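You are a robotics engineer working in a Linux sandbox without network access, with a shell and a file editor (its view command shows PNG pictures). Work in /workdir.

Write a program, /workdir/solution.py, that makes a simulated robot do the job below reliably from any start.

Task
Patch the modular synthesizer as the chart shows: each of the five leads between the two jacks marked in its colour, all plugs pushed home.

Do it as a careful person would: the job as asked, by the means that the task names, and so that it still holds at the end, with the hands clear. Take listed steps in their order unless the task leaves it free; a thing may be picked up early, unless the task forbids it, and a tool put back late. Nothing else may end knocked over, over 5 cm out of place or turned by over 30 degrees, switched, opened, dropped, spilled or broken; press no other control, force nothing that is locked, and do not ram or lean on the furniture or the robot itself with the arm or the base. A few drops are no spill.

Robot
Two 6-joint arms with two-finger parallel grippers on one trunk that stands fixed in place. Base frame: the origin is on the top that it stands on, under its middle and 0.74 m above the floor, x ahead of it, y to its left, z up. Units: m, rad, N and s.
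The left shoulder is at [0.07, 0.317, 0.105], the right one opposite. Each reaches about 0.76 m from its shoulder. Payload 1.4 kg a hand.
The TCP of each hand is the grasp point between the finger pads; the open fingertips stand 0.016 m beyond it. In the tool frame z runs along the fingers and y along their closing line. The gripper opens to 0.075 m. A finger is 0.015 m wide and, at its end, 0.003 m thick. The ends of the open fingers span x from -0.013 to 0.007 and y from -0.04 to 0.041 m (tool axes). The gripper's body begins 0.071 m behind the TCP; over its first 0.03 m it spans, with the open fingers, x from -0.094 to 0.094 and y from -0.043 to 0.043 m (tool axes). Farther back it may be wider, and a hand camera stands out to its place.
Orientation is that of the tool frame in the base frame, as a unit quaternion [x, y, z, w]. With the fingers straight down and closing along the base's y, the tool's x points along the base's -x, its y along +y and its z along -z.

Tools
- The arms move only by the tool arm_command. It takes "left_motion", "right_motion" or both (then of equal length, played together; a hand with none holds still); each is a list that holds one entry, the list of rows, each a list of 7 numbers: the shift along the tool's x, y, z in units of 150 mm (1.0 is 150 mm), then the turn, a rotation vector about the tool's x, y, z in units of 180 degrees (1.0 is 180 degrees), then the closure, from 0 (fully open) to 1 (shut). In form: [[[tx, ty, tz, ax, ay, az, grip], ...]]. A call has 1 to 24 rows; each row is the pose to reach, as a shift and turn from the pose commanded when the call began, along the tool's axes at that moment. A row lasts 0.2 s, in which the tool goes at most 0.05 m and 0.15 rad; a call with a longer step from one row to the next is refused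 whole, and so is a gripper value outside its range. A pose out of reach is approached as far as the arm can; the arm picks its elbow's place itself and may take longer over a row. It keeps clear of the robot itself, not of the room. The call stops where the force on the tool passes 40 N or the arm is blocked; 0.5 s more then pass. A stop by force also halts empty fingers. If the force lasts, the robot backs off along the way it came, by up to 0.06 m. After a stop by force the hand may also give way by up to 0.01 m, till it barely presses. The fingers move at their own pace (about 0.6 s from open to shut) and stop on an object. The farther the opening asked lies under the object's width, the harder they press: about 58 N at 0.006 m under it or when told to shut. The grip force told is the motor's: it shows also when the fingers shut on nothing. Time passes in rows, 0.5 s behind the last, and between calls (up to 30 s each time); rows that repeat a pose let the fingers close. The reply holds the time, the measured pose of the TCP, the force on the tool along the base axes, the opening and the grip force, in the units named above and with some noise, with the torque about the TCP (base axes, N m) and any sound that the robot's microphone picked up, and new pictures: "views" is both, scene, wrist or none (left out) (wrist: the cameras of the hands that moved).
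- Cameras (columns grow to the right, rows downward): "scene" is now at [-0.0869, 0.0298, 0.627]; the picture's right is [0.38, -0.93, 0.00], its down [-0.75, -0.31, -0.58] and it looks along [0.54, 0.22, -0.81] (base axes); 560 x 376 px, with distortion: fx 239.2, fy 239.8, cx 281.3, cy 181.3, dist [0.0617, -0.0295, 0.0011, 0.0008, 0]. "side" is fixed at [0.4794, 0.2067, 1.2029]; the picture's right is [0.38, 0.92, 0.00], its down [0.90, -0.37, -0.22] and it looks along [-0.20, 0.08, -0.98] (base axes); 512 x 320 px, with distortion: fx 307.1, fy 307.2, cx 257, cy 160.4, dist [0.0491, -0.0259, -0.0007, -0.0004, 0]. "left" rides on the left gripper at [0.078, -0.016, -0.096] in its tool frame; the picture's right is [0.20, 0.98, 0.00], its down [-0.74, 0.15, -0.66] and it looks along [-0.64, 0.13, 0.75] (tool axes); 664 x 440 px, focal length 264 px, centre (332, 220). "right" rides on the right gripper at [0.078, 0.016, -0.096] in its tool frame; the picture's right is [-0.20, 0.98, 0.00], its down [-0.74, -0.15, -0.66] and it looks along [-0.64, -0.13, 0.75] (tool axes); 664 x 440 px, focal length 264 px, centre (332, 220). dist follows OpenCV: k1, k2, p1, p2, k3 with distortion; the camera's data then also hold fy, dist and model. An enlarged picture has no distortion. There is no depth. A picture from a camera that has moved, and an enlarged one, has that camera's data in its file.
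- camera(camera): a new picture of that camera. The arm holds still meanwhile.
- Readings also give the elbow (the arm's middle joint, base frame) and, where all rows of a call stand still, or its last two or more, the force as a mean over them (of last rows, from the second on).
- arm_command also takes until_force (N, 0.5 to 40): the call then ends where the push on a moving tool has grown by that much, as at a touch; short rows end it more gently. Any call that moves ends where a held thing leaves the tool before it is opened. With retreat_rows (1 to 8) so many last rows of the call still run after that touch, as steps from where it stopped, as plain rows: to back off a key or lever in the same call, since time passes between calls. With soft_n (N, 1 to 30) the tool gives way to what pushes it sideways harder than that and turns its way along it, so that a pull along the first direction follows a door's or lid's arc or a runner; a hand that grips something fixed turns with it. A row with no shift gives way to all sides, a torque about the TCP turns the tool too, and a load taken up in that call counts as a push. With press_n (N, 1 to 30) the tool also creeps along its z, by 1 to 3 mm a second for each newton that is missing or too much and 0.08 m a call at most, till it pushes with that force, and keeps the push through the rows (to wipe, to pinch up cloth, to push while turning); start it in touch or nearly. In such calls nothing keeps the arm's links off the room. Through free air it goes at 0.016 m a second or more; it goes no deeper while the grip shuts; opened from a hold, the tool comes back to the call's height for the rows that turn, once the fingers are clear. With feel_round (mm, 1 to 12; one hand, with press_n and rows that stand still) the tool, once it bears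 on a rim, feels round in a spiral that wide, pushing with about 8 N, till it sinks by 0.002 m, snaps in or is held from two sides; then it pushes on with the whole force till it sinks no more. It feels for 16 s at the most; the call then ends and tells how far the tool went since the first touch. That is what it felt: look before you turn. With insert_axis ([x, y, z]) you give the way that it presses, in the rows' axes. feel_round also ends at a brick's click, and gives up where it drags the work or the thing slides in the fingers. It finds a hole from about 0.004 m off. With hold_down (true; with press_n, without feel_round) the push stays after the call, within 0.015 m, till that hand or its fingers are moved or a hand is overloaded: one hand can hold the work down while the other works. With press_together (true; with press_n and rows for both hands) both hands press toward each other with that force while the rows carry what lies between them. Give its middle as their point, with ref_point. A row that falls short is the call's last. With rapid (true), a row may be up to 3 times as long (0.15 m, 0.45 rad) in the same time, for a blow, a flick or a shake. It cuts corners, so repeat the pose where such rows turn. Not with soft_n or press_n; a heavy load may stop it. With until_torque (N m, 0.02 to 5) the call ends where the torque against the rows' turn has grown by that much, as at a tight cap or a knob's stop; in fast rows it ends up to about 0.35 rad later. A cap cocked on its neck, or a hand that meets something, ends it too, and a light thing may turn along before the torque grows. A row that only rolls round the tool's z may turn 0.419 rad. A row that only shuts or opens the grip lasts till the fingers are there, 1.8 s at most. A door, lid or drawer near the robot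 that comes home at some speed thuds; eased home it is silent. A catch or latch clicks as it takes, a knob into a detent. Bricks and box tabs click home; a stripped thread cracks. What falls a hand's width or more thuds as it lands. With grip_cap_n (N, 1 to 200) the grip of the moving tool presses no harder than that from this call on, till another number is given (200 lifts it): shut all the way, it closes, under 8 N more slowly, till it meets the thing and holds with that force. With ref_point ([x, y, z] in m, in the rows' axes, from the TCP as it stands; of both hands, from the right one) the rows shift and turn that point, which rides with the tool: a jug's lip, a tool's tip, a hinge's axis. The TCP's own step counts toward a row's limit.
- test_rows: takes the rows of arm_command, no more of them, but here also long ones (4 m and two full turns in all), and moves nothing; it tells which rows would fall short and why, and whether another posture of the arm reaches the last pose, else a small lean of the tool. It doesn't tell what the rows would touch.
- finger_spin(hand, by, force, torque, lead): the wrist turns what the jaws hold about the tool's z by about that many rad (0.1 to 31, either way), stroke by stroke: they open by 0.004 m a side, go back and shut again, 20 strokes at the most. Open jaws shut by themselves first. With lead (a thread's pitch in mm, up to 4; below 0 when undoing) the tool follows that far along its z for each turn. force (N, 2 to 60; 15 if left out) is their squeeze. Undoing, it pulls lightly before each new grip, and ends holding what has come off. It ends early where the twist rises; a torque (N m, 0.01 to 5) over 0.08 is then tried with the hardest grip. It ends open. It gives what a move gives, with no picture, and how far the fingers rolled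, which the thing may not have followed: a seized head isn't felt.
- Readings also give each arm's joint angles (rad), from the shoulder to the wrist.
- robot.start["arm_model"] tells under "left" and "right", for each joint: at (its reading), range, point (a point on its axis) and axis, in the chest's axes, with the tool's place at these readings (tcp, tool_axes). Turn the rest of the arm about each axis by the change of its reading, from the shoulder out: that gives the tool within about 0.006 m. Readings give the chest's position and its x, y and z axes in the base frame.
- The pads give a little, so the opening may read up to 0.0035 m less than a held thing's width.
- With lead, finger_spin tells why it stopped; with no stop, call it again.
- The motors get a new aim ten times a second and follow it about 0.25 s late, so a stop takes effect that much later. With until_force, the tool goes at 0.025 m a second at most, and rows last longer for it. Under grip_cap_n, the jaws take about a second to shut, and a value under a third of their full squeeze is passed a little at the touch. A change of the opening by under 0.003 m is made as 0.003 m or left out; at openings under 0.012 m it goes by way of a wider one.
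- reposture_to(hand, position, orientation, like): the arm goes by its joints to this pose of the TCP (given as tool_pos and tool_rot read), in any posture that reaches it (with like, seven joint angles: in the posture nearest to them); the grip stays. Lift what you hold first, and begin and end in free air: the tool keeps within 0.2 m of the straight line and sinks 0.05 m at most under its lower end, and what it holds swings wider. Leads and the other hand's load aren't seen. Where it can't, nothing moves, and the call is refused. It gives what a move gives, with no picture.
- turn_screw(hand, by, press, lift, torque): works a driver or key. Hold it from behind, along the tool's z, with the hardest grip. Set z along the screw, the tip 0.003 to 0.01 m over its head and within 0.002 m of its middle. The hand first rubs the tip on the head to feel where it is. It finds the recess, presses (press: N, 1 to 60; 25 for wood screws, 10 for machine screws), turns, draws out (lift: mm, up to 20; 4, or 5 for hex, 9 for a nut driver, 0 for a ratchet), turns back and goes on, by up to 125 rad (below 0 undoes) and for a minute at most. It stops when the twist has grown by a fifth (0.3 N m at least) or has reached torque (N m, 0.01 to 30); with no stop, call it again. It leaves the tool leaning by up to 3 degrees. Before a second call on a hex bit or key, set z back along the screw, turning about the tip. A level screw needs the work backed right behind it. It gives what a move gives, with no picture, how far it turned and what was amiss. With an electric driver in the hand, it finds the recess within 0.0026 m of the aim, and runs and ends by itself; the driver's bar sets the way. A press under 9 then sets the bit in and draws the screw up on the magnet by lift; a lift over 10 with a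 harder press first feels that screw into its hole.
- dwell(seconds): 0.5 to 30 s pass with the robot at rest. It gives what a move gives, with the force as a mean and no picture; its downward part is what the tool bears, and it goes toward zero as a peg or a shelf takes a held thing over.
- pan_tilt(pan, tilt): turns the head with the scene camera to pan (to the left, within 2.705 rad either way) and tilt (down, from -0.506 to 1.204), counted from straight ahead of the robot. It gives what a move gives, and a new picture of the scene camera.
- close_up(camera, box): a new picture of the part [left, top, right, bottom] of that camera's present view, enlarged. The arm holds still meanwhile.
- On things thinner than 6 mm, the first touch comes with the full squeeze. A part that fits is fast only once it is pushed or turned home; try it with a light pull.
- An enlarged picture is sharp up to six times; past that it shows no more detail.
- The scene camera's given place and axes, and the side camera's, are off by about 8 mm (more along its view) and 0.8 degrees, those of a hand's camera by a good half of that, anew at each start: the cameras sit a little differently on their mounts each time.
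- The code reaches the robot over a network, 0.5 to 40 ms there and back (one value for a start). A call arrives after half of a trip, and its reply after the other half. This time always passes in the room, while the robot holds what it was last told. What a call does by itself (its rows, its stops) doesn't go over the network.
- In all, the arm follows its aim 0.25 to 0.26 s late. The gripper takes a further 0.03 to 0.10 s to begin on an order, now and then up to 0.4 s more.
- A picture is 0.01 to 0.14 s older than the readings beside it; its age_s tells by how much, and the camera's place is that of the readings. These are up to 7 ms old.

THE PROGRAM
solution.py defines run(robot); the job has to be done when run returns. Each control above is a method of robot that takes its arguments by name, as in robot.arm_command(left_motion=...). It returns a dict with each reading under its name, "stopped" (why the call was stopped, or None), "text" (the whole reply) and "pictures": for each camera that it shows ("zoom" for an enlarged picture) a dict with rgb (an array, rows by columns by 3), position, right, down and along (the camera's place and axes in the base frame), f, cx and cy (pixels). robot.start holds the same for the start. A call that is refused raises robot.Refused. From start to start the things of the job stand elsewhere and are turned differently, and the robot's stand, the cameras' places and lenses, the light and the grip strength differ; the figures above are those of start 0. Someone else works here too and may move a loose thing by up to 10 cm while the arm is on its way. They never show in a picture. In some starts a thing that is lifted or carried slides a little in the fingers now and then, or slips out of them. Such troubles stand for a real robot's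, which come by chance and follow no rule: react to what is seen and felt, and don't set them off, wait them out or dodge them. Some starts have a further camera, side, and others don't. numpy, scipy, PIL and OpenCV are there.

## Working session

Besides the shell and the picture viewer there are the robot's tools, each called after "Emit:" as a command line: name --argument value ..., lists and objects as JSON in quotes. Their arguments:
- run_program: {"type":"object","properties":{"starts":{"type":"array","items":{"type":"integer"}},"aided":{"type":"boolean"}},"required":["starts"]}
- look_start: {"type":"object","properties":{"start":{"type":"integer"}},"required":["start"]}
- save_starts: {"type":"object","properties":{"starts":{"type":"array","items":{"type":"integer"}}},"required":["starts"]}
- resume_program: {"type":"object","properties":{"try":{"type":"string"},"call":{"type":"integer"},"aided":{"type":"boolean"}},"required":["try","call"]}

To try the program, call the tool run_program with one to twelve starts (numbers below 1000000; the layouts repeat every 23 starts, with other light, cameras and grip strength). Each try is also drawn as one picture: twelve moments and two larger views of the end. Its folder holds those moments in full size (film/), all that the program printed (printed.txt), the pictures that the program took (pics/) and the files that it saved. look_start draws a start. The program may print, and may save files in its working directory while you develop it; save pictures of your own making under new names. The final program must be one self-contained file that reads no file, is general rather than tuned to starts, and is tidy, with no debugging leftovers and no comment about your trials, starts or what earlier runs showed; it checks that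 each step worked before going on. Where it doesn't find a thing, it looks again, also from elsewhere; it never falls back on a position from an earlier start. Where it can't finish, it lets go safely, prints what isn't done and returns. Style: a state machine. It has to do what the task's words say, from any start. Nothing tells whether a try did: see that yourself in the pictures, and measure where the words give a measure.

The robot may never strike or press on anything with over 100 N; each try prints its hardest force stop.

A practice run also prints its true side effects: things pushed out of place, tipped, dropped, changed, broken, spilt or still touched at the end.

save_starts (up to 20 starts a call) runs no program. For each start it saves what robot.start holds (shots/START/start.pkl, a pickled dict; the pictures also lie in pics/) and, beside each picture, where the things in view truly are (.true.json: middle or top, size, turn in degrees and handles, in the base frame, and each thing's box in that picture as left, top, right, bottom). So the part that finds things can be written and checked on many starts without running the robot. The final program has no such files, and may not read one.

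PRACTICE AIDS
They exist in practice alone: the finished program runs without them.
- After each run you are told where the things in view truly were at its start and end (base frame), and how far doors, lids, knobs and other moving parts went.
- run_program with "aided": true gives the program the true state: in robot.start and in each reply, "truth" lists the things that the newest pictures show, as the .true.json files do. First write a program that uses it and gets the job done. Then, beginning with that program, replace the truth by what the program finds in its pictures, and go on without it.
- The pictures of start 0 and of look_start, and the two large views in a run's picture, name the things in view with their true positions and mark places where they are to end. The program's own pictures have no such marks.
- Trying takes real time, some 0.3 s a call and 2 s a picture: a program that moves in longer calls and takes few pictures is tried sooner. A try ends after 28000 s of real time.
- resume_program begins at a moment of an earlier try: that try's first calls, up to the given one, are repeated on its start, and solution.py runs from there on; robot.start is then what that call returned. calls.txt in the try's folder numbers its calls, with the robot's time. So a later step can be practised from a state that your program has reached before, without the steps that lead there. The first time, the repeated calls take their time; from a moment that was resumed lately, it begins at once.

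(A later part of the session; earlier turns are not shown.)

```bash
cd /workdir && cat src/f_room.py src/g_plan.py
```

```text
# ------------------------------------------------------------------ keeping clear of things

# The hand as spheres in the tool frame: a finger (x, z, radius) and the body (x, y, z, radius).
FINGER = np.array([(0.004, 0.013, 0.003), (-0.010, 0.013, 0.003), (0.003, -0.003, 0.005), (-0.016, -0.003, 0.005),
                   (0.001, -0.028, 0.009), (-0.030, -0.028, 0.009), (0.000, -0.056, 0.013), (-0.048, -0.054, 0.013),
                   (-0.082, -0.072, 0.012)])
BODY = np.array([(x, y, -0.094, 0.023) for x in (-0.012, -0.070) for y in (-0.022, 0.022)]
                + [(-0.044, 0, -0.125, 0.042), (-0.044, 0, -0.166, 0.038)])
FINGERTIP = 0.016
TABLE = (np.array([-0.08, -0.38]), np.array([0.53, 0.95]))
BENCH = (np.array([0.508, -0.2, -1.0]), np.array([2.0, 2.0, 0.135]))
KNOB_ROW, CORD_ZONE, CORD_LENGTH = 0.078, 0.13, 0.36


def hand_spheres(arm, pose, opening):
    """Centres and radii of the spheres that cover a hand; the eight at the fingertips come first."""
    fingers = [(x, side * (opening / 2 + r), z, r) for x, z, r in FINGER for side in (-1, 1)]
    camera = [(*arm.mount.p, 0.017), (*(arm.mount.p + BODY[-2, :3]) / 2, 0.012)]
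    spheres = np.r_[fingers, BODY, camera]
    return pose.out(spheres[:, :3]), spheres[:, 3]


def cord_needed(plug, anchor):
    """How much cord it takes from a plug to the top of a standing one at `anchor`; 0 without an anchor."""
    if anchor is None:
        return 0.0
    way = anchor - plug.point(PLUG_LENGTH)
    bends = np.arccos(np.clip([-plug.axis @ unit(way), -unit(way)[2]], -1, 1))
    return float(np.linalg.norm(way) + 0.018 * np.sum(bends - np.sin(bends)))


class Room:
    """Where the synthesizer, the chart and the seated plugs are, and how far the arms keep from them."""

    def __init__(self, arms):
        self.arms = arms
        self.panel = self.chart = None
        self.seated = {}

    def jack_point(self, jack, height=0.0):
        return self.panel.out(jack_place(jack) + UP * height)

    def level_at(self, point):
        """The height of what lies under a point."""
        x, y, _ = self.panel.into(point)
        return PANEL_Z if CASE_X[0] < x < CASE_X[1] and abs(y) < CASE_Y and point[2] > PANEL_Z - 0.02 else 0.0

    def chart_distance(self, points):
        return box_distance(self.chart.into(points), [-0.3, -0.216, -0.2], [0.17, 0.216, 0.006])

    def case_distance(self, points):
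        return box_distance(self.panel.into(points), [CASE_X[0], -CASE_Y, -1.0], [CASE_X[1], CASE_Y, 0.002])

    def cord_distance(self, points):
        """The distance to the space over the panel that the cords of seated plugs may fill."""
        if not self.seated:
            return np.ones(len(points))
        places = np.array([jack_place(jack) for jack in self.seated])
        low, high = places.min(axis=0) - 0.06, places.max(axis=0) + [0.06, 0.06, CORD_ZONE]
        return box_distance(self.panel.into(points), low, high)

    def distance(self, points, ignore=None):
        """The distance to the nearest thing that stands on the table or beside it."""
        distances = [box_distance(points, *BENCH), rod_distance(points, 0 * UP, UP) - 0.04]
        if self.panel is not None:
            local = self.panel.into(points)
            knobs = box_distance(local, [KNOB_ROW - 0.011, -0.135, 0], [KNOB_ROW + 0.011, 0.135, 0.015])
            distances += [knobs, self.chart_distance(points)]
            distances += [rod_distance(local, jack_place(jack), jack_place(jack) + 0.04 * UP) - BARREL_RADIUS
                          for jack in self.seated if jack != ignore]
        return np.min(distances, axis=0)

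    def in_sight(self, eye, places, height):
        """Which places lie on the table (height 0) or the panel, with neither chart nor case in front of them."""
        def crosses(frame, low, high):
            a, b = frame.into(eye), frame.into(places)
            share = a[2] / np.where(b[..., 2] == a[2], 1e-9, a[2] - b[..., 2])
            at = (a + share[..., None] * (b - a))[..., :2]
            return (share > 0) & (share < 1.15) & np.all((at > low) & (at < high), axis=-1)

        on_case = crosses(self.panel, [CASE_X[0], -CASE_Y], [CASE_X[1], CASE_Y])
        if height:
            return on_case
        on_table = np.all((places[..., :2] > TABLE[0]) & (places[..., :2] < TABLE[1]), axis=-1)
        return on_table & ~on_case & ~crosses(self.chart, [-0.13, -0.2], [0.16, 0.2])

    def loose_plugs(self, view, colour, centre, half):
        """The plugs of a colour that lie about within `half` of `centre`; the clearest first."""
        def apart(plug, point):
            return np.linalg.norm(np.cross(point - plug.middle, unit(plug.middle - view.pose.p)))

        plugs = [plug for height in (0.0, PANEL_Z) for plug in
                 lying_plugs(view, colour, centre, half, height, lambda p: self.in_sight(view.pose.p, p, height))]
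        standing = [self.jack_point(jack, 0.0175) for jack in self.seated if self.seated[jack] == colour]
        loose = []
        for plug in sorted(plugs, key=lambda p: -p.score):
            if all(apart(plug, point) > 0.012 + 0.025 * plug.axis[2] ** 2 for point in standing) \
                    and all(apart(plug, other.middle) > 0.012 for other in loose) \
                    and self.case_distance(plug.middle) > -0.02:
                loose.append(plug)
        return loose

    def clutter(self, view, colour):
        """Places on the table where a picture shows leads of other colours."""
        places = grid(*(np.arange(low, high, 0.004) for low, high in zip(*TABLE)))
        pixels = view.project(places)
        others = sum(member for other, member in colour_maps(view).items() if other != colour)
        return places[(view.sample(others, pixels) > 0.5) & view.inside(pixels) & self.in_sight(view.pose.p, places, 0)]

    def clearance(self, arm, pose, opening, held=None, touching=False, ignore=None):
        """The least gap between the arm at this pose and anything else; negative if it can't take the pose.

        `held` is a plug in the tool frame. With `touching`, the fingertips may rest on the table or the panel.
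        """
        q = arm.kin.joints(pose)
        if q is None or arm.kin.slack(pose) < 0:
            return -1.0
        _, elbow, fore, _ = arm.kin.links(q)
        points, radii = hand_spheres(arm, pose, opening)
        points, radii = np.r_[points, np.linspace(fore, elbow, 5)], np.r_[radii, np.full(5, 0.036)]
        if held is not None:
            points = np.r_[points, pose.out([held.tip, held.middle, held.point(PLUG_LENGTH)])]
            radii = np.r_[radii, 0.003, BARREL_RADIUS, 0.003]
        ground = points[:, 2].copy() if self.panel is None else np.minimum(points[:, 2], self.case_distance(points))
        if touching:
            ground[:8] = 1.0 if self.level_at(pose.p) else self.case_distance(points[:8])
        gaps = [ground, self.distance(points, ignore)]
        for other in self.arms:
            if other is not arm:
                joints = [*other.kin.links(other.kin.joints(other.pose)), other.pose.p]
                gaps += [rod_distance(points, a, b) - 0.08 for a, b in zip(joints, joints[1:])]
        return float((np.min(gaps, axis=0) - radii).min())

    def route(self, arm, goal, held=None, anchor=None):
        """Poses that lead from the arm's aim to the goal with the most room, and the least gap on the way."""
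        kin, start = arm.kin, arm.kin.eased(arm.aim, 0.0) or arm.pose

        def raised(pose, height, reach):
            offset = (pose.p - kin.base) * [1, 1, 0]
            p = kin.base + unit(offset) * np.clip(np.linalg.norm(offset), 0.2 * (reach < 1), reach)
            return kin.eased(Pose(p + UP * max(height, pose.p[2]), pose.R), 0.07)

        def sweep(corners):
            joints = [kin.joints(pose) for pose in corners]
            path = []
            for a, b in zip(joints, joints[1:]):
                n = int(np.abs((b - a) * [3, 3, 3, 2, 2, 1]).max() / 0.2) + 1
                path += [kin.tool(a + (b - a) * k / n) for k in range(1, n + 1)]
            return path[:-1] + [goal]

        options = [[]]
        for height in (0.11, 0.16, 0.21, 0.27):
            first, last = raised(start, height, 1.0), raised(goal, height, 1.0)
            options += [[first, last], [first, raised(start, height, 0.27), raised(goal, height, 0.27), last]]
        best = (np.inf, None, -1.0)
        for vias in options:
            if all(via is not None for via in vias):
                path = sweep([start, *vias, goal])
                cost, least = 0.0, np.inf
                for before, pose in zip([start] + path, path):
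                    points, radii = hand_spheres(arm, pose, arm.jaws)
                    swept = np.linalg.norm(points - hand_spheres(arm, before, arm.jaws)[0], axis=1)
                    gap = max(self.clearance(arm, pose, arm.jaws, held), -0.05)
                    among_cords = np.clip(1 - (self.cord_distance(points) - radii) / 0.02, 0, 2)
                    taut = 0.0 if held is None else max(cord_needed(held.moved(pose), anchor) - 0.8 * CORD_LENGTH, 0)
                    cost += swept.max() * (1 + 600 * max(0.025 - gap, 0) + 400 * taut) + 6 * (swept * among_cords).max()
                    least = min(least, gap)
                    if cost > best[0]:
                        break
                else:
                    best = (cost, path, least)
        return best[1:]


# ------------------------------------------------------------------ choosing grips and places

WORK_OPENING, REGRIP_OPENING, HOVER, LOW = 0.033, 0.024, 0.065, 0.022
MOST_PITCH, LAST_SLANT = np.radians([104, 7])
ENTRY_DEPTH, ENTRY_FORCE, FULL_FORCE = 0.012, 9.0, 30.0


def cheapest(options):
    return min(options, key=lambda option: option[0])


def backed(pose, distance):
    """The pose drawn back along the fingers."""
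    return pose.shifted(-distance * pose.R[:, 2])


def afloat(room, plug):
    """Whether a plug's barrel is so high that the fingers need not go down to what it rests on."""
    return plug.point(PINCH_AT)[2] - room.level_at(plug.middle) > 0.022


def grip_pose(room, plug, R):
    """The tool pose that has a resting plug between the pads, the fingertips down on the surface if it lies flat."""
    pose = Pose(plug.point(PINCH_AT) - R @ PINCH, R)
    if afloat(room, plug):
        return backed(pose, -0.002)
    corners = pose.out([(x, y, FINGERTIP) for x in (-0.011, 0.005) for y in (-0.008, 0.008)])
    sunk = max(room.level_at(plug.middle), plug.point(PINCH_AT)[2] - 0.011) - corners[:, 2].min()
    return backed(pose, sunk / max(-R[2, 2], 0.5))


def hover_pose(arm, grip):
    """From where a grip is approached: back along the fingers, tipped as far as the reach demands."""
    return arm.kin.eased(backed(grip, HOVER)) or backed(grip, LOW)


def grip_room(room, arm, grip):
    """The least gap on the way down to a grip."""
    if arm.kin.slack(grip) < 0.04 or arm.kin.slack(backed(grip, LOW)) < 0.02:
        return -1.0
    gap = room.clearance(arm, grip, WORK_OPENING, touching=True)
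    if gap < 0:
        return gap
    return min(gap, *(room.clearance(arm, pose, WORK_OPENING, touching=True)
                      for pose in (backed(grip, LOW), hover_pose(arm, grip))))


GRIP_ROTS = np.array([exp_rot(heading(facing) * roll) @ hand_rot(facing, lean)
                      for facing in np.radians(np.arange(0, 360, 8)) for lean in np.radians(np.arange(-40, 31, 8))
                      for roll in np.radians(np.arange(-32, 33, 8))])


def best_grip(room, arm, plug, to_insert, present=None, limit=np.inf):
    """The cost and tool pose of the best grip on a resting plug, if there is one that costs less than `limit`.

    With `to_insert`, it is one from which the plug can be swung along the fingers. It stays near `present`.
    """
    rots = exp_rot(UP * bearing(plug.axis)) @ GRIP_ROTS
    x, y, z = (plug.axis @ rots).T
    skew, pitch, roll = np.abs(np.arcsin(np.clip(y, -1, 1))), np.arctan2(x, z), np.abs(np.arcsin(rots[:, 2, 1]))
    costs = 1.0 * skew + 2.5 * skew ** 2 + (0.4 if afloat(room, plug) else 1.0) * (1.2 * roll + 2 * roll ** 2) \
        + 0.3 * np.abs(np.arcsin(rots[:, 2, 0])) + np.where(skew > 0.55, np.inf, 0)
    if to_insert:
        costs += 0.6 * np.maximum(np.abs(pitch) - 1.25, 0) + 0.2 * (pitch < -0.2) \
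            + np.where(np.abs(pitch) > MOST_PITCH, np.inf, 0)
    if present is not None:
        costs += 0.3 * np.arccos(np.clip((np.sum(rots * present, axis=(1, 2)) - 1) / 2, -1, 1))
    best = (limit, None)
    for k in np.argsort(costs):
        if costs[k] >= best[0]:
            break
        grip = grip_pose(room, plug, rots[k])
        gap = grip_room(room, arm, grip)
        if gap > 0:
            cost = costs[k] + 40 * max(0.012 - gap, 0) + 2 * max(0.12 - arm.kin.slack(backed(grip, LOW)), 0)
            best = cheapest([best, (cost, grip)])
    return best


def best_drop(room, arm, held, anchor, clutter):
    """The tool pose that lays a held plug on the table, at a free place that the left hand reaches with ease."""
    left, now = room.arms[0], held.moved(arm.pose)
    places, rots = [], []
    for x in np.arange(-0.06, 0.13, 0.02):
        for y in np.outer([-1, 1], CASE_Y + np.arange(0.06, 0.19, 0.02)).ravel():
            place = room.panel.out([x, y, -PANEL_Z])
            cost = 1.5 * np.linalg.norm(place - now.middle) + 2 * (abs(y) - CASE_Y) \
                + 8 * max(abs(left.kin.radius(place) - 0.31) - 0.05, 0)
            if anchor is not None:
                cost += 20 * max(np.linalg.norm(place - anchor) - 0.7 * CORD_LENGTH, 0)
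            if len(clutter):
                cost += 20 * max(0.055 - np.linalg.norm(clutter - place, axis=1).min(), 0)
            places.append((cost, place))
    for facing in bearing(arm.pose.R[:, 0]) + np.radians(np.arange(0, 360, 15)):
        for lean in np.radians(np.arange(-40, 31, 10)):
            R = hand_rot(facing, lean)
            rots.append((0.35 * turn_between(R, arm.pose.R) + 1.5 * abs((R @ held.axis)[2]), R))
    costs = np.add.outer([cost for cost, _ in places], [cost for cost, _ in rots])
    best = (np.inf, None)
    for i, j in zip(*np.unravel_index(np.argsort(costs, axis=None)[:6000], costs.shape)):
        if costs[i, j] >= best[0]:
            break
        R = rots[j][1]
        drop = Pose(places[i][1] - R @ held.middle, R)
        lowest = min(drop.out([held.tip, held.point(PLUG_LENGTH)])[:, 2].min() - 0.003, -BARREL_RADIUS,
                     drop.out([(x, 0, FINGERTIP) for x in (-0.011, 0.005)])[:, 2].min())
        drop = drop.shifted(-UP * lowest)
        gap = grip_room(room, arm, drop)
        if gap > 0.003:
            ends = drop.out([held.tip, held.point(PLUG_LENGTH + 0.02)])
            cost = costs[i, j] + 30 * max(0.012 - gap, 0) + 30 * max(0.025 - room.case_distance(ends).min(), 0)
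            best = cheapest([best, (cost, drop)])
    return best[1]


class Pivot:
    """A swing of a lightly held plug about its tip, which bears on a side of the case, till it stands upright.

    The hand pushes along `push`. Slants of the plug and leans of the fingers are counted towards it.
    """

    def __init__(self, held, wanted, spot, push, first_lean):
        self.pinch, self.spot, self.push = pinch_on(held), spot, push
        self.length = np.linalg.norm(held.tip - self.pinch)
        self.sign = np.sign(pitch_in_hand(held) - wanted)
        self.leans = first_lean, LAST_SLANT - self.sign * wanted
        self.slant = self.sign * pitch_in_hand(held) + first_lean

    def pose(self, share, beyond=0.0):
        """The tool pose after a share of the swing, pushed on by `beyond`."""
        slant = np.interp(share, [0, 0.8], [max(self.slant, LAST_SLANT), LAST_SLANT])
        R = hand_rot(bearing(self.sign * self.push), self.sign * np.interp(share, [0.4, 1], self.leans))
        pinch = self.spot + self.length * (UP * np.cos(slant) - self.push * np.sin(slant))
        return Pose(pinch + beyond * self.push - R @ self.pinch, R)


def best_pivot(room, arm, held, anchor, wanted):
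    """The best way to swing a held plug to the pitch `wanted`; None if there is no room for it."""
    options = []
    for side, x, skew, lean in product((-1, 1), np.arange(-0.04, 0.11, 0.02), np.radians(np.arange(-36, 37, 9)),
                                       np.radians([10, 0, -10, -20, -30])):
        spot = room.panel.out([x, side * (CASE_Y + 0.003), 0.031 - PANEL_Z])
        pivot = Pivot(held, wanted, spot, exp_rot(UP * skew) @ (-side * room.panel.R[:, 1]), lean)
        if 0.1 < pivot.slant < 1.5:
            start = pivot.pose(0, -0.022)
            cost = 1.2 * max(pivot.slant - 0.95, 0) + 0.5 * abs(lean - pivot.leans[1]) + 0.5 * abs(skew) + skew ** 2 \
                + 2 * abs(x - 0.04) + 2 * np.linalg.norm(start.p - arm.pose.p) \
                + 20 * max(cord_needed(held.moved(start), anchor) - 0.8 * CORD_LENGTH, 0)
            options.append((cost, pivot))
    best = (np.inf, None)
    for cost, pivot in sorted(options, key=lambda option: option[0]):
        if cost >= best[0]:
            break
        slack = min(arm.kin.slack(pivot.pose(*at)) for at in ((0, -0.022), (0, 0.015), (1, 0.025), (1, -0.04)))
        if slack > 0.03:
            gap = min(room.clearance(arm, pivot.pose(*at), 0.014) + extra
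                      for *at, extra in ((0, -0.022, 0), (0, 0, 0), (0.4, 0, 0.004), (1, 0, 0.008)))
            if gap > 0:
                best = cheapest([best, (cost + 60 * max(0.014 - gap, 0) + 3 * max(0.1 - slack, 0), pivot)])
    return best[1]


def upright_pose(panel, held, R, jack, height):
    """The tool pose nearest to `R` that holds the plug square to the panel, its tip at a height over a jack."""
    R = least_rot(R @ held.axis, -panel.R[:, 2]) @ R
    return Pose(panel.out(jack_place(jack) + UP * height) - R @ held.tip, R)


def entry_pose(arm, panel, held, R, jack, height):
    """The upright pose, tipped about the plug's tip as little as the reach demands, and by what angle."""
    pose = upright_pose(panel, held, R, jack, height)
    tip, hinge = pose.out(held.tip), np.cross(heading(arm.kin.outward(pose.out(arm.kin.wrist))), UP)
    for angle in np.radians(sorted(np.arange(-7, 12.1), key=abs)):
        R = exp_rot(hinge * angle) @ pose.R
        if arm.kin.slack(Pose(tip - R @ held.tip, R)) > 0.02:
            return Pose(tip - R @ held.tip, R), abs(angle)
    return pose, np.inf


def pressing_pose(arm, panel, held, R, jack, depth, force):
    """The command that pushes the held plug straight down a jack, in which it is `depth` deep."""
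    return arm.kin.loaded(upright_pose(panel, held, R, jack, -depth), held.middle, -force * panel.R[:, 2])


def press_holds(room, arm, panel, held, facings, jack):
    """Ways to hold a plug that stands in a jack for pressing it home, as (cost, plug in the hand, orientation)."""
    holds = []
    for facing, pitch in product(facings, np.radians(np.arange(-24, 25, 6))):
        hold = plug_in_hand(held.colour, pitch, pinch_on(held), PINCH_AT + 0.003)
        pose = upright_pose(panel, hold, hand_rot(facing, -pitch), jack, -SHAFT_LENGTH)
        gap = room.clearance(arm, pose, REGRIP_OPENING, ignore=jack)
        if gap > 0:
            slack = arm.kin.slack(pressing_pose(arm, panel, hold, pose.R, jack, SHAFT_LENGTH, FULL_FORCE))
            holds.append((0.8 * abs(pitch) + 60 * max(0.01 - gap, 0) + 6 * max(0.15 - slack, 0), hold, pose.R))
    return holds


def stances(room, arm, held, jack, cord_way):
    """The hand's orientations for putting the held plug into a jack, the best first, as (cost, orientation).

    `cord_way` is the facing at which the cord leaves the hand straight towards its other end.
    """
    options = []
    for facing in arm.kin.outward(room.jack_point(jack)) + np.radians(np.arange(75, 286, 7)):
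        R = hand_rot(facing, -pitch_in_hand(held))
        (above, tipped), (entered, bent) = (entry_pose(arm, room.panel, held, R, jack, h) for h in (0.004, -ENTRY_DEPTH))
        gap = min(room.clearance(arm, pose, REGRIP_OPENING) for pose in (above, entered))
        if gap > 0 and tipped + bent < np.inf:
            slack = arm.kin.slack(arm.kin.loaded(entered, held.middle, -ENTRY_FORCE * UP))
            cost = 60 * max(0.012 - gap, 0) + 4 * max(0.12 - slack, 0) + 3 * tipped + 8 * bent
            options.append((cost + 0.2 * abs(wrap(facing - cord_way)), facing, R))
    found = []
    for cost, facing, R in sorted(options, key=lambda option: option[0])[:10]:
        holds = press_holds(room, arm, room.panel, held, [facing], jack)
        if holds:
            found.append((cost + cheapest(holds)[0], R))
    return sorted(found, key=lambda option: option[0])
```

```bash
cd /workdir && cat src/b_panel.py src/c_plug.py
```

```text
# ------------------------------------------------------------------ the synthesizer's panel

COLUMN_PITCH, ROW_PITCH = 0.062, 0.044
PANEL_Z, RING_RADIUS = 0.066, 0.008
CASE_X, CASE_Y = (-0.067, 0.123), 0.167
JACKS = [(column, row) for column in range(5) for row in range(3)]


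def jack_place(jack):
    """A jack in the panel's frame: origin at the middle jack, x away from the robot, y to its left."""
    return np.array([(1 - jack[1]) * ROW_PITCH, (2 - jack[0]) * COLUMN_PITCH, 0.0])


JACK_PLACES = np.array([jack_place(jack) for jack in JACKS])


def whiteness(view):
    return np.log(view.rgb.min(axis=2).astype(np.float32) + 12.0)


def ring_response(view, white, frame, xs, ys, size=1.0):
    """How much each place of the frame's plane looks like a light ring, of `size` jacks, on a dark ground."""
    step = (xs[1] - xs[0]) / size
    pixels = view.project(frame.out(grid(xs, ys)))
    flat = view.sample(white, pixels)
    n = int(0.0115 / step) + 1
    dx, dy = np.mgrid[-n:n + 1, -n:n + 1] * step
    radius, sector = np.hypot(dx, dy), np.floor(np.arctan2(dy, dx) / (np.pi / 4)) % 8
    contrasts = []
    for k in range(8):
        ring = (sector == k) & (radius > 0.0047) & (radius < 0.0074)
        ground = (sector == k) & (radius > 0.0087) & (radius < 0.0108)
        contrasts.append(cv2.filter2D(flat, -1, (ring / ring.sum() - ground / ground.sum()).astype(np.float32)))
    response = np.sort(contrasts, axis=0)[1:4].mean(axis=0)
    return np.clip(response, 0, 0.6) * view.inside(pixels, 2)


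def ring_centre(view, white, frame, guess):
    """The middle of the ring near `guess` from its outer edge, and the share of the edge that was seen."""
    angles = np.linspace(0, 2 * np.pi, 48, endpoint=False)
    spokes = np.column_stack([np.cos(angles), np.sin(angles), 0 * angles])
    radii = np.arange(0.0052, 0.0109, 0.00015)
    centre, share = np.array(guess, float), 0.0
    for _ in range(2):
        pixels = view.project(frame.out(centre + spokes[:, None] * radii[None, :, None]))
        profile = ndimage.gaussian_filter1d(np.exp(view.sample(white, pixels)), 2, axis=1)
        drop = -np.gradient(profile, axis=1)
        weight = np.maximum(drop - 0.6 * drop.max(axis=1, keepdims=True), 0) + 1e-9
        edge = (weight * radii).sum(axis=1) / weight.sum(axis=1)
        good = view.inside(pixels).all(axis=1) & (profile[:, 4] > 1.35 * profile[:, -5])
        basis = np.column_stack([spokes[:, :2], np.ones(len(angles))])
        fit = np.array([0.0, 0.0, RING_RADIUS])
        for band in (0.002, 0.001, 0.0006, 0.0004):
            used = good & (np.abs(edge - basis @ fit) < band)
            if used.sum() < 22:
                return centre, 0.0
            fit = np.linalg.lstsq(basis[used], edge[used], rcond=None)[0]
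        if abs(fit[2] - RING_RADIUS) > 0.0012:
            return centre, 0.0
        centre, share = centre + [fit[0], fit[1], 0.0], used.mean()
    return centre, share


def search_panel(view, guess, reach, turn):
    """Slide and turn the jack pattern over the picture, about the guess, till it sits on the most rings."""
    step = 0.001
    xs = np.arange(-ROW_PITCH - reach - 0.04, ROW_PITCH + reach + 0.04, step)
    ys = np.arange(-2 * COLUMN_PITCH - reach - 0.03, 2 * COLUMN_PITCH + reach + 0.03, step)
    response = ring_response(view, whiteness(view), guess, xs, ys)
    spread = ndimage.gaussian_filter(ndimage.maximum_filter(response ** 2, 7), 2)
    n = int(reach / step)
    best = (0.0, guess)
    for angle in np.arange(-turn, turn + 1e-6, np.radians(1.5)):
        R = exp_rot(UP * angle)
        cells = np.round(((JACK_PLACES @ R.T)[:, :2] - [xs[0], ys[0]]) / step).astype(int)
        padded = np.pad(spread, n)
        votes = sum(padded[i:i + 2 * n + 1, j:j + 2 * n + 1] for i, j in cells)
        i, j = np.unravel_index(votes.argmax(), votes.shape)
        if votes[i, j] > best[0]:
            best = (votes[i, j], guess * Pose([(i - n) * step, (j - n) * step, 0], R))
    return best[1]


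def fit_panel(view, guess, tilt_doubt=0.05):
    """The panel's pose from the rings near their guessed places; also the jacks whose rings were seen."""
    white, panel, seen = whiteness(view), guess, {}
    for window in (0.011, 0.005, 0.002):
        offsets = np.arange(-window - 0.012, window + 0.0121, 0.001)
        found = {}
        for jack, place in zip(JACKS, JACK_PLACES):
            if not view.inside(view.project(panel.out(place)), 4):
                continue
            response = ring_response(view, white, panel, place[0] + offsets, place[1] + offsets)[12:-12, 12:-12]
            i, j = np.unravel_index(response.argmax(), response.shape)
            if response[i, j] > 0.1:
                centre, share = ring_centre(view, white, panel, place + [offsets[12 + i], offsets[12 + j], 0])
                if share > 0.45:
                    found[jack] = (view.project(panel.out(centre)), share)
        if len(found) < 3:
            return guess, {}
        places = np.array([jack_place(jack) for jack in found])
        pixels = np.array([pixel for pixel, _ in found.values()])
        shares = np.array([share for _, share in found.values()])

        def moved(x):
            return guess * Pose(x[:3], exp_rot(x[3:]))

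        def misses(x):
            return (view.on_plane(pixels, moved(x)) - places)[:, :2]

        def residuals(x):
            doubts = [0.02, 0.02, 0.01, tilt_doubt, tilt_doubt, 0.1]
            return np.r_[(misses(x) * shares[:, None]).ravel() / 0.0003, x / doubts]

        x = least_squares(residuals, np.zeros(6), loss="soft_l1", x_scale=0.01).x
        x = least_squares(residuals, x, loss="cauchy", f_scale=2.0, x_scale=0.01).x
        panel = moved(x)
        seen = {jack: found[jack][1] for jack, miss in zip(found, np.linalg.norm(misses(x), axis=1)) if miss < 0.001}
    return (panel, seen) if len(seen) >= 3 else (guess, {})


# ------------------------------------------------------------------ colours and plugs

# Log ratios red/green and blue/green.
LEAD_CHROMA = {"red": (1.35, -0.25), "yellow": (0.18, -1.0), "green": (-0.72, -0.85),
               "blue": (-0.52, 0.60), "purple": (0.68, 0.74)}
GROUND_CHROMA = [(0.23, -0.42), (0.04, -0.08), (0.58, -0.50)]
COLOURS = list(LEAD_CHROMA)

# Outlines as (distance behind the tip, radius).
SHAFT = [(0.0, 0.0017), (0.0025, 0.0032), (0.030, 0.0032)]
BARREL = [(0.030, 0.006), (0.031, 0.007), (0.062, 0.007), (0.065, 0.0052)]
BOOT = [(0.065, 0.0042), (0.075, 0.0028)]
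SHAFT_LENGTH, BARREL_MIDDLE, BARREL_RADIUS, PLUG_LENGTH = 0.030, 0.0475, 0.007, 0.075


def colour_maps(view):
    """For each lead colour, how surely each pixel has it (0 to 1)."""
    if not hasattr(view, "maps"):
        log = np.log(cv2.GaussianBlur(view.rgb.astype(np.float32), (0, 0), 0.7) + 7.0)
        a, b = log[..., 0] - log[..., 1], log[..., 2] - log[..., 1]
        distances = np.array([np.hypot(a - p, b - q) for p, q in [*LEAD_CHROMA.values(), *GROUND_CHROMA]])
        weights = np.exp((distances.min(axis=0) - distances) / 0.09)
        view.maps = dict(zip(COLOURS, (weights / weights.sum(axis=0)).astype(np.float32)))
    return view.maps


class Plug:
    """A plug by the middle of its barrel and the direction in which its tip points."""

    def __init__(self, colour, middle, axis, score=0.0):
        self.colour, self.middle, self.axis, self.score = colour, np.array(middle, float), unit(axis), score

    def point(self, behind_tip):
        return self.middle + (BARREL_MIDDLE - behind_tip) * self.axis

    @property
    def tip(self):
        return self.point(0.0)

    def moved(self, pose):
        return Plug(self.colour, pose.out(self.middle), pose.R @ self.axis, self.score)

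    def frame(self, eye):
        side = unit(np.cross(self.axis, eye - self.middle))
        return Pose(self.middle, np.column_stack([self.axis, side, np.cross(self.axis, side)]))


def silhouette(view, frame, outline, count):
    """Evenly spread points (in the plug's frame), pixels and outward normals of a turned part's silhouette."""
    angles = np.linspace(0, 2 * np.pi, 48, endpoint=False)
    points = np.concatenate([np.column_stack([0 * angles + BARREL_MIDDLE - s, r * np.cos(angles), r * np.sin(angles)])
                             for s, r in outline])
    pixels = view.project(frame.out(points))
    order = cv2.convexHull(pixels.astype(np.float32), returnPoints=False).ravel()
    order = np.r_[order, order[0]]
    along = np.r_[0, np.cumsum(np.linalg.norm(np.diff(pixels[order], axis=0), axis=1))]
    at = (np.arange(count) + 0.5) / count * along[-1]
    local = np.column_stack([np.interp(at, along, points[order, k]) for k in range(3)])
    edge = np.diff(pixels[order], axis=0)[np.clip(np.searchsorted(along, at) - 1, 0, len(order) - 2)]
    normals = unit(np.column_stack([edge[:, 1], -edge[:, 0]]))
    spots = view.project(frame.out(local))
    normals *= np.sign(np.sum(normals * (spots - spots.mean(axis=0)), axis=1))[:, None]
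    return local, spots, normals, pixels[order[:-1]].astype(np.float32)


def barrel_outline(view, frame):
    """The border of the coloured patch that the barrel makes in the picture."""
    local, spots, normals, hull = silhouette(view, frame, BARREL, 100)
    nearer = BOOT if frame.into(view.pose.p)[0] < 0 else SHAFT
    local2, spots2, normals2, hull2 = silhouette(view, frame, nearer, 40)

    def depth(polygon, pixels):
        return np.array([cv2.pointPolygonTest(polygon, (float(u), float(v)), True) for u, v in pixels])

    pixel = view.f * 0.001 / frame_depth(view, frame)
    free, cut = depth(hull2, spots) < -0.3 * pixel, depth(hull, spots2) > 0.8 * pixel
    return np.r_[local[free], local2[cut]], np.r_[spots[free], spots2[cut]], np.r_[normals[free], -normals2[cut]]


def frame_depth(view, frame):
    return max(view.pose.into(frame.p)[2], 0.02)


def colour_edges(view, colour, spots, normals, reach, width):
    """Along each normal, the offset at which the colour ends, and how clearly."""
    step = max(width / 6, 0.25)
    n, k = int(reach / step) + 1, max(int(round(width / step)), 2)
    offsets = np.arange(-n - 2 * k, n + 2 * k + 1) * step
    pixels = spots[:, None] + offsets[None, :, None] * normals[:, None]
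    member = view.sample(colour_maps(view)[colour], pixels)
    sums = np.cumsum(member, axis=1)
    at = np.arange(2 * k, 2 * k + 2 * n + 1)
    drop = ((sums[:, at - 1] - sums[:, at - 1 - k]) - (sums[:, at + k] - sums[:, at])) / k
    best = at[np.argmax(drop - 0.15 * np.abs(offsets[at]) / reach, axis=1)]
    clarity = np.clip(drop.max(axis=1), 0, 1) * view.inside(pixels[:, [0, -1]]).all(axis=1)
    rgb = view.sample(view.rgb, pixels).astype(float)
    window = np.take_along_axis(rgb, (best[:, None] + np.arange(-k, k + 1))[..., None], axis=1)
    inner, outer = window[:, :k // 2 + 1].mean(axis=1), window[:, -(k // 2 + 1):].mean(axis=1)
    contrast = inner - outer
    share = np.sum((window - outer[:, None]) * contrast[:, None], axis=2) / (np.sum(contrast ** 2, axis=1) + 1)[:, None]
    return offsets[best] + (np.clip(share, 0, 1).sum(axis=1) - k - 0.5) * step, clarity


def fit_plug(view, plug, prior, hidden=None, reaches=(0.007, 0.004, 0.002, 0.001, 0.001)):
    """Fit the barrel's outline to the picture.

    `prior` gives a plug's deviations from what is known, in standard deviations, and `hidden` tells which
    points of the outline may be covered. The result's score is the share of the outline that fits.
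    """
    for reach in reaches:
        frame = plug.frame(view.pose.p)
        scale = view.f / frame_depth(view, frame)
        local, spots, normals = barrel_outline(view, frame)
        if hidden is not None:
            free = ~hidden(frame.out(local))
            local, spots, normals = local[free], spots[free], normals[free]
        if len(local) < 12:
            return Plug(plug.colour, plug.middle, plug.axis)
        offset, clarity = colour_edges(view, plug.colour, spots, normals, reach * scale, max(0.0008 * scale, 2.0))
        edges, weight = spots + offset[:, None] * normals, np.clip((clarity - 0.25) / 0.35, 0, 1)
        doubt = max(0.15 * reach * scale, 0.5)

        def moved(x):
            return frame * Pose(x[:3], exp_rot([0.0, x[3], x[4]]))

        def misses(x):
            return np.sum((view.project(moved(x).out(local)) - edges) * normals, axis=1)

        def residuals(x):
            miss, pose = misses(x) / doubt, moved(x)
            robust = np.sign(miss) * np.sqrt(np.log1p(miss ** 2))
            return np.r_[0.5 * weight * robust, prior(Plug(plug.colour, pose.p, pose.R[:, 0]))]

        x = least_squares(residuals, np.zeros(5), x_scale=[0.001] * 3 + [0.03] * 2, max_nfev=25).x
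        score = np.mean((weight > 0.3) & (np.abs(misses(x)) < max(0.0005 * scale, 1.0)))
        plug = Plug(plug.colour, moved(x).p, moved(x).R[:, 0], score)
    return plug


def bar_kernel(angle, step, along, across):
    """An averaging kernel over a bar that spans `along` in the direction `angle`, and `across` on both sides."""
    n = int(np.hypot(max(np.abs(along)), across[1]) / step) + 1
    dx, dy = np.mgrid[-n:n + 1, -n:n + 1] * step
    u, v = dx * np.cos(angle) + dy * np.sin(angle), np.abs(dy * np.cos(angle) - dx * np.sin(angle))
    bar = (u >= along[0]) & (u <= along[1]) & (v >= across[0]) & (v <= across[1])
    return (bar / bar.sum()).astype(np.float32)


def tip_evidence(view, plug):
    """Positive if the dark boot and the cord lie at the plug's tail and the bare shaft at its tip."""
    side = unit(np.cross(plug.axis, view.pose.p - plug.middle))

    def strip(image, distances, width):
        points = plug.middle + np.multiply.outer(distances, plug.axis)[:, None] \
            + np.multiply.outer(np.linspace(-width, width, 9), side)
        return view.sample(image, view.project(points)).astype(float)

    def tailness(sign):
        light = strip(view.rgb, sign * np.linspace(0.021, 0.026, 6), 0.002).max(axis=2)
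        cord = strip(colour_maps(view)[plug.colour], sign * np.linspace(0.030, 0.042, 7), 0.004).max(axis=1)
        return cord.mean() - 0.7 * np.log(np.percentile(light, 70) + 15)

    return tailness(-1) - tailness(1)


def resting_height(axis):
    """How high the middle of a plug is over what it rests on."""
    return max(-BARREL_MIDDLE * axis[2] + 0.001, BARREL_RADIUS * np.hypot(*axis[:2]) + 0.015 * abs(axis[2]))


def resting_plug(view, colour, place, along, height):
    """The plug, lying or propped on its tip, that best explains a bar seen at `place` on a level surface."""
    def prior(plug):
        afloat = (plug.middle[2] - resting_height(plug.axis) - height) / 0.003
        return [1.5 * np.sqrt(np.log1p(afloat ** 2)) if afloat > 0 else afloat, plug.axis[2] / 0.3]

    def merit(plug):
        return plug.score + 0.2 * np.clip(tip_evidence(view, plug), -1, 0.7) - 0.1 * abs(plug.axis[2])

    sight = unit(place - view.pose.p)
    across = unit(sight - sight @ along * along)
    guesses = []
    for share in np.sin(np.radians([0, 22, 45, 70])) / -across[2]:
        for sign in (1, -1) if share < 1 else ():
            axis = share * across + sign * np.sqrt(1 - share ** 2) * along
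            middle = place + sight * (height + resting_height(axis) - place[2]) / sight[2]
            guesses.append(fit_plug(view, Plug(colour, middle, axis), prior, reaches=(0.005, 0.0025)))
    return max((fit_plug(view, plug, prior, reaches=(0.002, 0.001)) for plug in sorted(guesses, key=merit)[-3:]), key=merit)


def lying_plugs(view, colour, centre, half, height, in_sight):
    """The plugs of a colour on a level surface, within `half` of `centre`, at places that `in_sight` allows."""
    step = 0.001
    xs, ys = (np.arange(c - half, c + half, step) for c in centre[:2])
    places = grid(xs, ys) + UP * (height + BARREL_RADIUS)
    pixels = view.project(places)
    member = view.sample(colour_maps(view)[colour], pixels) * (view.inside(pixels) & in_sight(places))
    solid = member
    for operation, size in ((cv2.MORPH_CLOSE, 3), (cv2.MORPH_OPEN, 9)):
        solid = cv2.morphologyEx(solid, operation, cv2.getStructuringElement(cv2.MORPH_ELLIPSE, (size, size)))
    if solid.max() < 0.5:
        return []
    angles = np.radians(np.arange(0, 180, 10))
    match = np.array([cv2.filter2D(0.5 * (member + solid), -1, bar_kernel(a, step, (-0.018, 0.018), (0, 0.0062)))
                      - 0.7 * cv2.filter2D(solid, -1, bar_kernel(a, step, (-0.018, 0.018), (0.012, 0.016)))
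                      for a in angles])
    best, plugs = match.max(axis=0), []
    for _ in range(4):
        i, j = np.unravel_index(best.argmax(), best.shape)
        if best[i, j] < 0.4:
            break
        along, offset = heading(angles[match[:, i, j].argmax()]), places - places[i, j]
        bar = (np.abs(offset @ along) < 0.034) & (np.abs(offset @ np.cross(UP, along)) < 0.012)
        best[bar] = 0
        weight = solid[bar] * (solid[bar] > 0.4) + 1e-9
        plugs.append(resting_plug(view, colour, weight @ places[bar] / weight.sum(), along, height))
    return [plug for plug in plugs if plug.score > 0.45]


def standing_plug(view, colour, panel, jack, rise):
    """The plug that stands in a jack, about `rise` short of home; its `rise` tells how much it is."""
    def prior(plug):
        return np.r_[(panel.into(plug.middle) - jack_place(jack))[:2] / 0.0003, (plug.axis @ panel.R)[:2] / 0.02]

    middle = panel.out(jack_place(jack) + UP * (BARREL_MIDDLE - SHAFT_LENGTH + rise))
    plug = fit_plug(view, Plug(colour, middle, -panel.R[:, 2]), prior, reaches=(0.007, 0.003, 0.0015))
    plug.rise = panel.into(plug.middle)[2] - BARREL_MIDDLE + SHAFT_LENGTH
    return plug


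# Where the pads hold a plug, in the tool frame, and how far behind its tip.
PINCH, PINCH_AT = np.array([-0.003, 0.0, 0.011]), 0.051


def pitch_in_hand(held):
    """The angle from the fingers' direction to a held plug's, counted towards the camera's side."""
    return float(np.arctan2(held.axis[0], held.axis[2]))


def pinch_on(held):
    """The point of a held plug's axis that lies between the pads."""
    return held.middle + (PINCH - held.middle) @ held.axis * held.axis


def plug_in_hand(colour, pitch, pinch=PINCH, behind_tip=PINCH_AT):
    axis = np.array([np.sin(pitch), 0, np.cos(pitch)])
    return Plug(colour, pinch + (behind_tip - BARREL_MIDDLE) * axis, axis)


def held_plug(view, expected):
    """The plug between the fingers, from a hand camera's view whose pose is given in the tool frame."""
    def hidden(points):
        beside = np.abs(points[:, 1] - points[:, 1].mean()) > 0.0042
        return beside & (points[:, 0] < 0.011) & (points[:, 2] < 0.021)

    def prior(plug):
        miss = np.cross(plug.middle - PINCH, plug.axis)[1]
        return [plug.middle[1] / 0.004, plug.axis[1] / 0.025, miss / 0.006, (plug.middle - PINCH) @ plug.axis / 0.015]

    def surprise(plug):
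        return abs(wrap(pitch_in_hand(plug) - pitch_in_hand(expected)))

    along, across = np.mgrid[-0.027:0.0271:0.003, -0.0105:0.0106:0.007]
    sign = np.where((np.abs(along) < 0.017) & (np.abs(across) < 0.007), 1.0, -0.7)
    member, guesses = colour_maps(view)[expected.colour], []
    for pitch in pitch_in_hand(expected) + np.radians(np.arange(-108, 109, 6)):
        for behind_tip in np.arange(0.033, 0.0651, 0.004):
            plug = plug_in_hand(expected.colour, pitch, pinch_on(expected), behind_tip)
            points = plug.frame(view.pose.p).out(np.stack([along, across, 0 * along], -1))
            guesses.append((np.sum(view.sample(member, view.project(points)) * sign), pitch, plug))
    guesses.sort(key=lambda guess: -guess[0])
    other = next(guess for guess in guesses if abs(guess[1] - guesses[0][1]) > 0.35)
    fits = [fit_plug(view, plug, prior, hidden) for plug in (guesses[0][2], other[2], expected)]
    return max(fits, key=lambda plug: plug.score - 0.1 * surprise(plug))
```

```bash
cd /workdir && cat dbg.py exp/two.py exp/full.py lg.sh res.sh build.sh; cat src/d_chart.py; ls runs | tail -3; ls runs/020* | head -30
```

```text
np.set_printoptions(precision=4,suppress=True,linewidth=220)
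_LOG=open('log.txt','w')
def log(*a):
    print(*a,file=_LOG); _LOG.flush()
def things(r,name): return [t for t in r.get('truth',[]) if t['name']==name]
def extra(a): return [l.replace('hand out of reach, approached as far as the arm can','OOR')[:130] for l in a.reply['text'].split('\n') if not l.startswith(('left_','right_','chest','head ','time','stops so far')) and 'joints allow' not in l]
def say(a,tag=''):
    log('   ',a.side[0],tag,'t%.1f'%a.reply['time'],'p',a.pose.p.round(3),'z',a.pose.R[:,2].round(2),'f%d'%np.degrees(bearing(a.pose.R[:,0])),'err',np.round((a.pose.p-a.aim.p)*1e3,1),'F',np.array(a.reply[a.side+'_contact_force']),'o',a.opening,a.reply[a.side+'_grip_force'],*extra(a))
def true_panel(c,yaw):
    R=exp_rot(UP*np.radians(yaw+90)); return Pose(np.array([c[0],c[1],PANEL_Z])+R@[-0.028,0,0],R)
def ps(p): return None if p is None else '%s %s ax%s dir%d pitch%d s%.2f'%(p.colour,p.middle.round(4),p.axis.round(2),np.degrees(bearing(p.axis)),np.degrees(pitch_in_hand(p)),p.score)
_N=[0]; _LIMIT=[2000]
class Spy:
    def __init__(s,r): s.r=r; s.start=r.start; s.Refused=r.Refused; s.time=0
    def __getattr__(s,n):
        def f(**k):
            if _N[0]>_LIMIT[0]: raise SystemError('call budget')
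            rep=getattr(s.r,n)(**k); _N[0]+=1; s.time=rep.get('time',s.time)
            for c,p in (rep.get('pictures') or {}).items():
                log('      pic call',_N[0],n,k.get('camera',''),*[(t['name'][0],t['centre'],t['tilt']) for t in rep.get('truth',[]) if 'plug' in t['name'] and t['name'].startswith(str(_JOB[0].colour if _JOB else ''))])
            return rep
        return f
_JOB=[]
def _wrap(owner,name,show):
    f=owner[name] if isinstance(owner,dict) else getattr(owner,name)
    def g(*a,**k):
        r=f(*a,**k); show(r,*a,**k); return r
    g.__name__=name
    if isinstance(owner,dict): owner[name]=g
    else: setattr(owner,name,g)
_wrap(Arm,'follow',lambda r,a,*x,**k: say(a))
_wrap(Room,'loose_plugs',lambda r,*a,**k: log('      loose',[ps(p) for p in r]))
_wrap(Room,'route',lambda r,*a,**k: log('      route',r[0] and len(r[0]),'gap %.3f'%r[1],'top %.2f'%max(p.p[2] for p in r[0] or [a[2]])))
_wrap(globals(),'held_plug',lambda r,*a,**k: log('      held',ps(r),'tip',r.tip))
_wrap(globals(),'fit_panel',lambda r,*a,**k: log('      panel',r[0].p,np.degrees(log_rot(r[0].R)).round(1),len(r[1])))
_wrap(globals(),'best_drop',lambda r,*a,**k: log('      drop',r and ps(a[2].moved(r))))
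_wrap(globals(),'best_pivot',lambda r,*a,**k: log('      pivot',r and (r.spot.round(3),'push',int(np.degrees(bearing(r.push))),'slant',int(np.degrees(r.slant)),np.degrees(r.leans).round(),'L%.3f'%r.length,'cord %.2f'%cord_needed(a[2].moved(r.pose(0,-0.022)),a[3]))))
_wrap(globals(),'stances',lambda r,*a,**k: log('      stance',a[3],'r%.3f'%a[1].kin.radius(a[0].jack_point(a[3])),[('%.2f'%c,int(np.degrees(bearing(R[:,0])))) for c,R in r[:3]]))
_wrap(globals(),'standing_plug',lambda r,*a,**k: log('      standing',a[3],'rise %.4f s%.2f'%(r.rise,r.score)))
_wrap(Job,'tip_over_jack',lambda r,j: log('      tip',(r*1e3).round(1),'tilt',np.degrees((j.left.pose.R@j.held.axis)@j.panel.R)[:2].round(1),'k%.3f'%j.stretch))
_wrap(Arm,'reaches',lambda r,*a: r or log('      unreachable'))
_wrap(Job,'choose_grip',lambda r,j,*a,**k: log('      grip',r and (j.arm.side,j.to_insert,ps(j.plug),j.grip.R[:,2].round(2),int(np.degrees(bearing(j.grip.R[:,0]))))))
import pickle,io,base64,zlib,types
class _P(pickle.Pickler):
    def persistent_id(s,o):
        if isinstance(o,Spy): return 'robot'
        if isinstance(o,type) and globals().get(o.__name__) is o and o.__name__ in _OWN: return o.__name__
        if isinstance(o,np.ndarray) and o.size>50000: return 'big'
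_OWN=('Job','Arm','Head','Room','Pose','View','Plug','Kinematics')
def snapshot(job,name):
    b=io.BytesIO(); _P(b).dump((job,name,_N[0])); open('state_%d_%s.pkl'%(_N[0],name),'wb').write(b.getvalue())
def restore(robot,blob):
    spy=Spy(robot); spy.time=robot.start.get('time',0)
    class U(pickle.Unpickler):
        def persistent_load(s,i): return spy if i=='robot' else None if i=='big' else globals()[i]
    job,name,_N[0]=U(io.BytesIO(zlib.decompress(base64.b64decode(blob)))).load(); _JOB[:]=[job]
    return job,getattr(job,name)
def drive(job,state,until=None,hook=None,calls=1500):
    _JOB[:]=[job]; _LIMIT[0]=_N[0]+calls
    while state:
        snapshot(job,state.__name__)
        log('==',state.__name__,job.colour,'call',_N[0],'t%.0f'%job.robot.time)
        name=state.__name__
        try: state=state()
        except Hitch as e:
            log('HITCH',e); print('HITCH',name,job.colour,str(e)[:60])
            if not hasattr(job,'recover'): return
            state=job.recover
        if hook: hook(job,name)
        if until and until(job,name): break
    print('seated',len(job.room.seated),'t',job.robot.time)
def peek(job,name):
    if name=='withdraw':
        job.head.look(job.room.panel.out([0.03,0,0.04]),0.24)
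def jac(kin,q):
    p=kin.tool(q); J=np.zeros((6,6))
    for i in range(6):
        d=kin.tool(q+1e-5*np.eye(6)[i]); J[:,i]=np.r_[d.p-p.p,log_rot(d.R@p.R.T)]/1e-5
    return J
def jlog(a):
    q=np.array(a.reply[a.side+'_joint angles'])[[0,1,3,4,5,6]]; qm=a.kin.joints(a.pose); qc=a.kin.joints(a.aim)
    tau=jac(a.kin,qm).T@np.r_[a.force,a.reply[a.side+'_moment']]
    log('      J dq',((qc-qm)*1e3).round(1),'tau',tau.round(2),'M',a.reply[a.side+'_moment'],'qerr',((q-qm)*1e3).round(0))
def run(robot):
    job=Job(Spy(robot)); drive(job,job.survey,hook=peek,until=lambda j,n: n=='withdraw' and len(j.room.seated)>=2 or sum(j.hitches.values())>=3,calls=260)
def run(robot):
    job=Job(Spy(robot)); drive(job,job.survey,hook=peek)
#!/bin/bash
# lg.sh [run] : compact log
d=${1:-$(ls -dt runs/* | head -1)}; [ -d "$d" ] || d=runs/$d
sed -E 's/  +/ /g; s/\[ /[/g; s/ \]/]/g; s/([ \[-])0\./\1./g; s/ F \[[^]]*\]//; s/array\(//g; s/ ax\[[^]]*\]//g' $d/log.txt | tr -d "'" | cut -c1-${W:-150}
#!/bin/bash
# res.sh RUN CALL EXP : build solution.py that resumes from a snapshot (variable BLOB)
cd /workdir
cat src/*.py dbg.py > solution.py
python3 -c "
import glob,zlib,base64
f=sorted(glob.glob('runs/$1/state_$2_*.pkl'),key=lambda f:__import__('os').path.getmtime(f))[-1]; import sys; print(f,file=sys.stderr)
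print('BLOB=%r'%base64.b64encode(zlib.compress(open(f,'rb').read())))" >> solution.py
cat exp/$3.py >> solution.py
python3 -m py_compile solution.py
#!/bin/bash
# build.sh [exp]  -> solution.py
cd /workdir
if [ -n "$1" ]; then cat src/*.py dbg.py exp/$1.py > solution.py; else cat src/*.py > solution.py; fi
python3 -m py_compile solution.py


# ------------------------------------------------------------------ the chart

MARK_PLACES = JACK_PLACES * [0.049 / ROW_PITCH, 0.0745 / COLUMN_PITCH, 0]
CHART_LEAN = np.radians(20)


def chart_frame(panel, ahead=0.0, left=0.0, up=0.0, turn=0.0):
    """A chart standing behind the synthesizer: origin at its middle mark, x up its face, y to the left."""
    R = exp_rot(UP * (bearing(panel.R[:, 0]) + turn)) @ exp_rot([0, CHART_LEAN - np.pi / 2, 0])
    return Pose(panel.out([0.186 + ahead, left, 0.068 + up]), R)


def read_chart(view, panel):
    """The chart's frame and, for each colour, the two jacks marked in it; None if that is not clear."""
    nominal, step = chart_frame(panel), 0.001
    xs, ys = np.arange(-0.12, 0.12, step), np.arange(-0.34, 0.34, step)
    light = np.log(view.rgb.max(axis=2).astype(np.float32) + 12.0)
    response = ring_response(view, light, nominal, xs, ys, size=1.2)
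    wide = ndimage.gaussian_filter(ndimage.maximum_filter(response, 5), 1.5)

    def fit(x, image):
        spots = view.on_plane(view.project(chart_frame(panel, *x).out(MARK_PLACES)), nominal)
        return ndimage.map_coordinates(image, ((spots[:, :2] - [xs[0], ys[0]]) / step).T, order=1)

    smooth = ndimage.gaussian_filter(response, 1.0)
    guesses = [(ahead, left, 0.0, turn) for ahead in np.arange(-0.03, 0.05, 0.006)
               for left in np.arange(-0.12, 0.12, 0.004) for turn in np.arange(-0.15, 0.16, 0.05)]
    x = max(guesses, key=lambda x: fit(x, wide).sum())
    for image in (wide, smooth):
        simplex = x + np.r_[np.zeros((1, 4)), np.diag([0.003, 0.003, 0.003, 0.03])]
        x = minimize(lambda x: -fit(x, image).sum(), x, method="Nelder-Mead", options={"initial_simplex": simplex}).x
    chart = chart_frame(panel, *x)
    patch = grid(*[np.linspace(-0.004, 0.004, 5)] * 2).reshape(-1, 3)
    pixels = view.project(chart.out(MARK_PLACES[:, None] + patch))
    marked = {colour: [jack for jack, share in zip(JACKS, view.sample(member, pixels).mean(axis=1)) if share > 0.5]
              for colour, member in colour_maps(view).items()}
    if np.sum(fit(x, smooth) > 0.15) < 14 or any(len(jacks) != 2 for jacks in marked.values()):
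        return None
    return chart, marked
019_start0
020_start0
020_start2
runs/020_start0:
calls.txt
film
film.png
log.txt
pics
printed.txt
solution.py
state_0_survey.pkl
state_106_check.pkl
state_108_withdraw.pkl
state_12_take.pkl
state_16_choose_jack.pkl
state_16_turn_plug.pkl
state_26_turn_plug.pkl
state_27_carry.pkl
state_31_align.pkl
state_37_enter.pkl
state_3_choose_lead.pkl
state_3_search.pkl
state_41_regrip.pkl
state_46_press.pkl
state_4_approach.pkl
state_51_check.pkl
state_53_withdraw.pkl
state_55_choose_lead.pkl
state_55_search.pkl
state_56_approach.pkl
state_63_take.pkl
state_67_choose_jack.pkl
```

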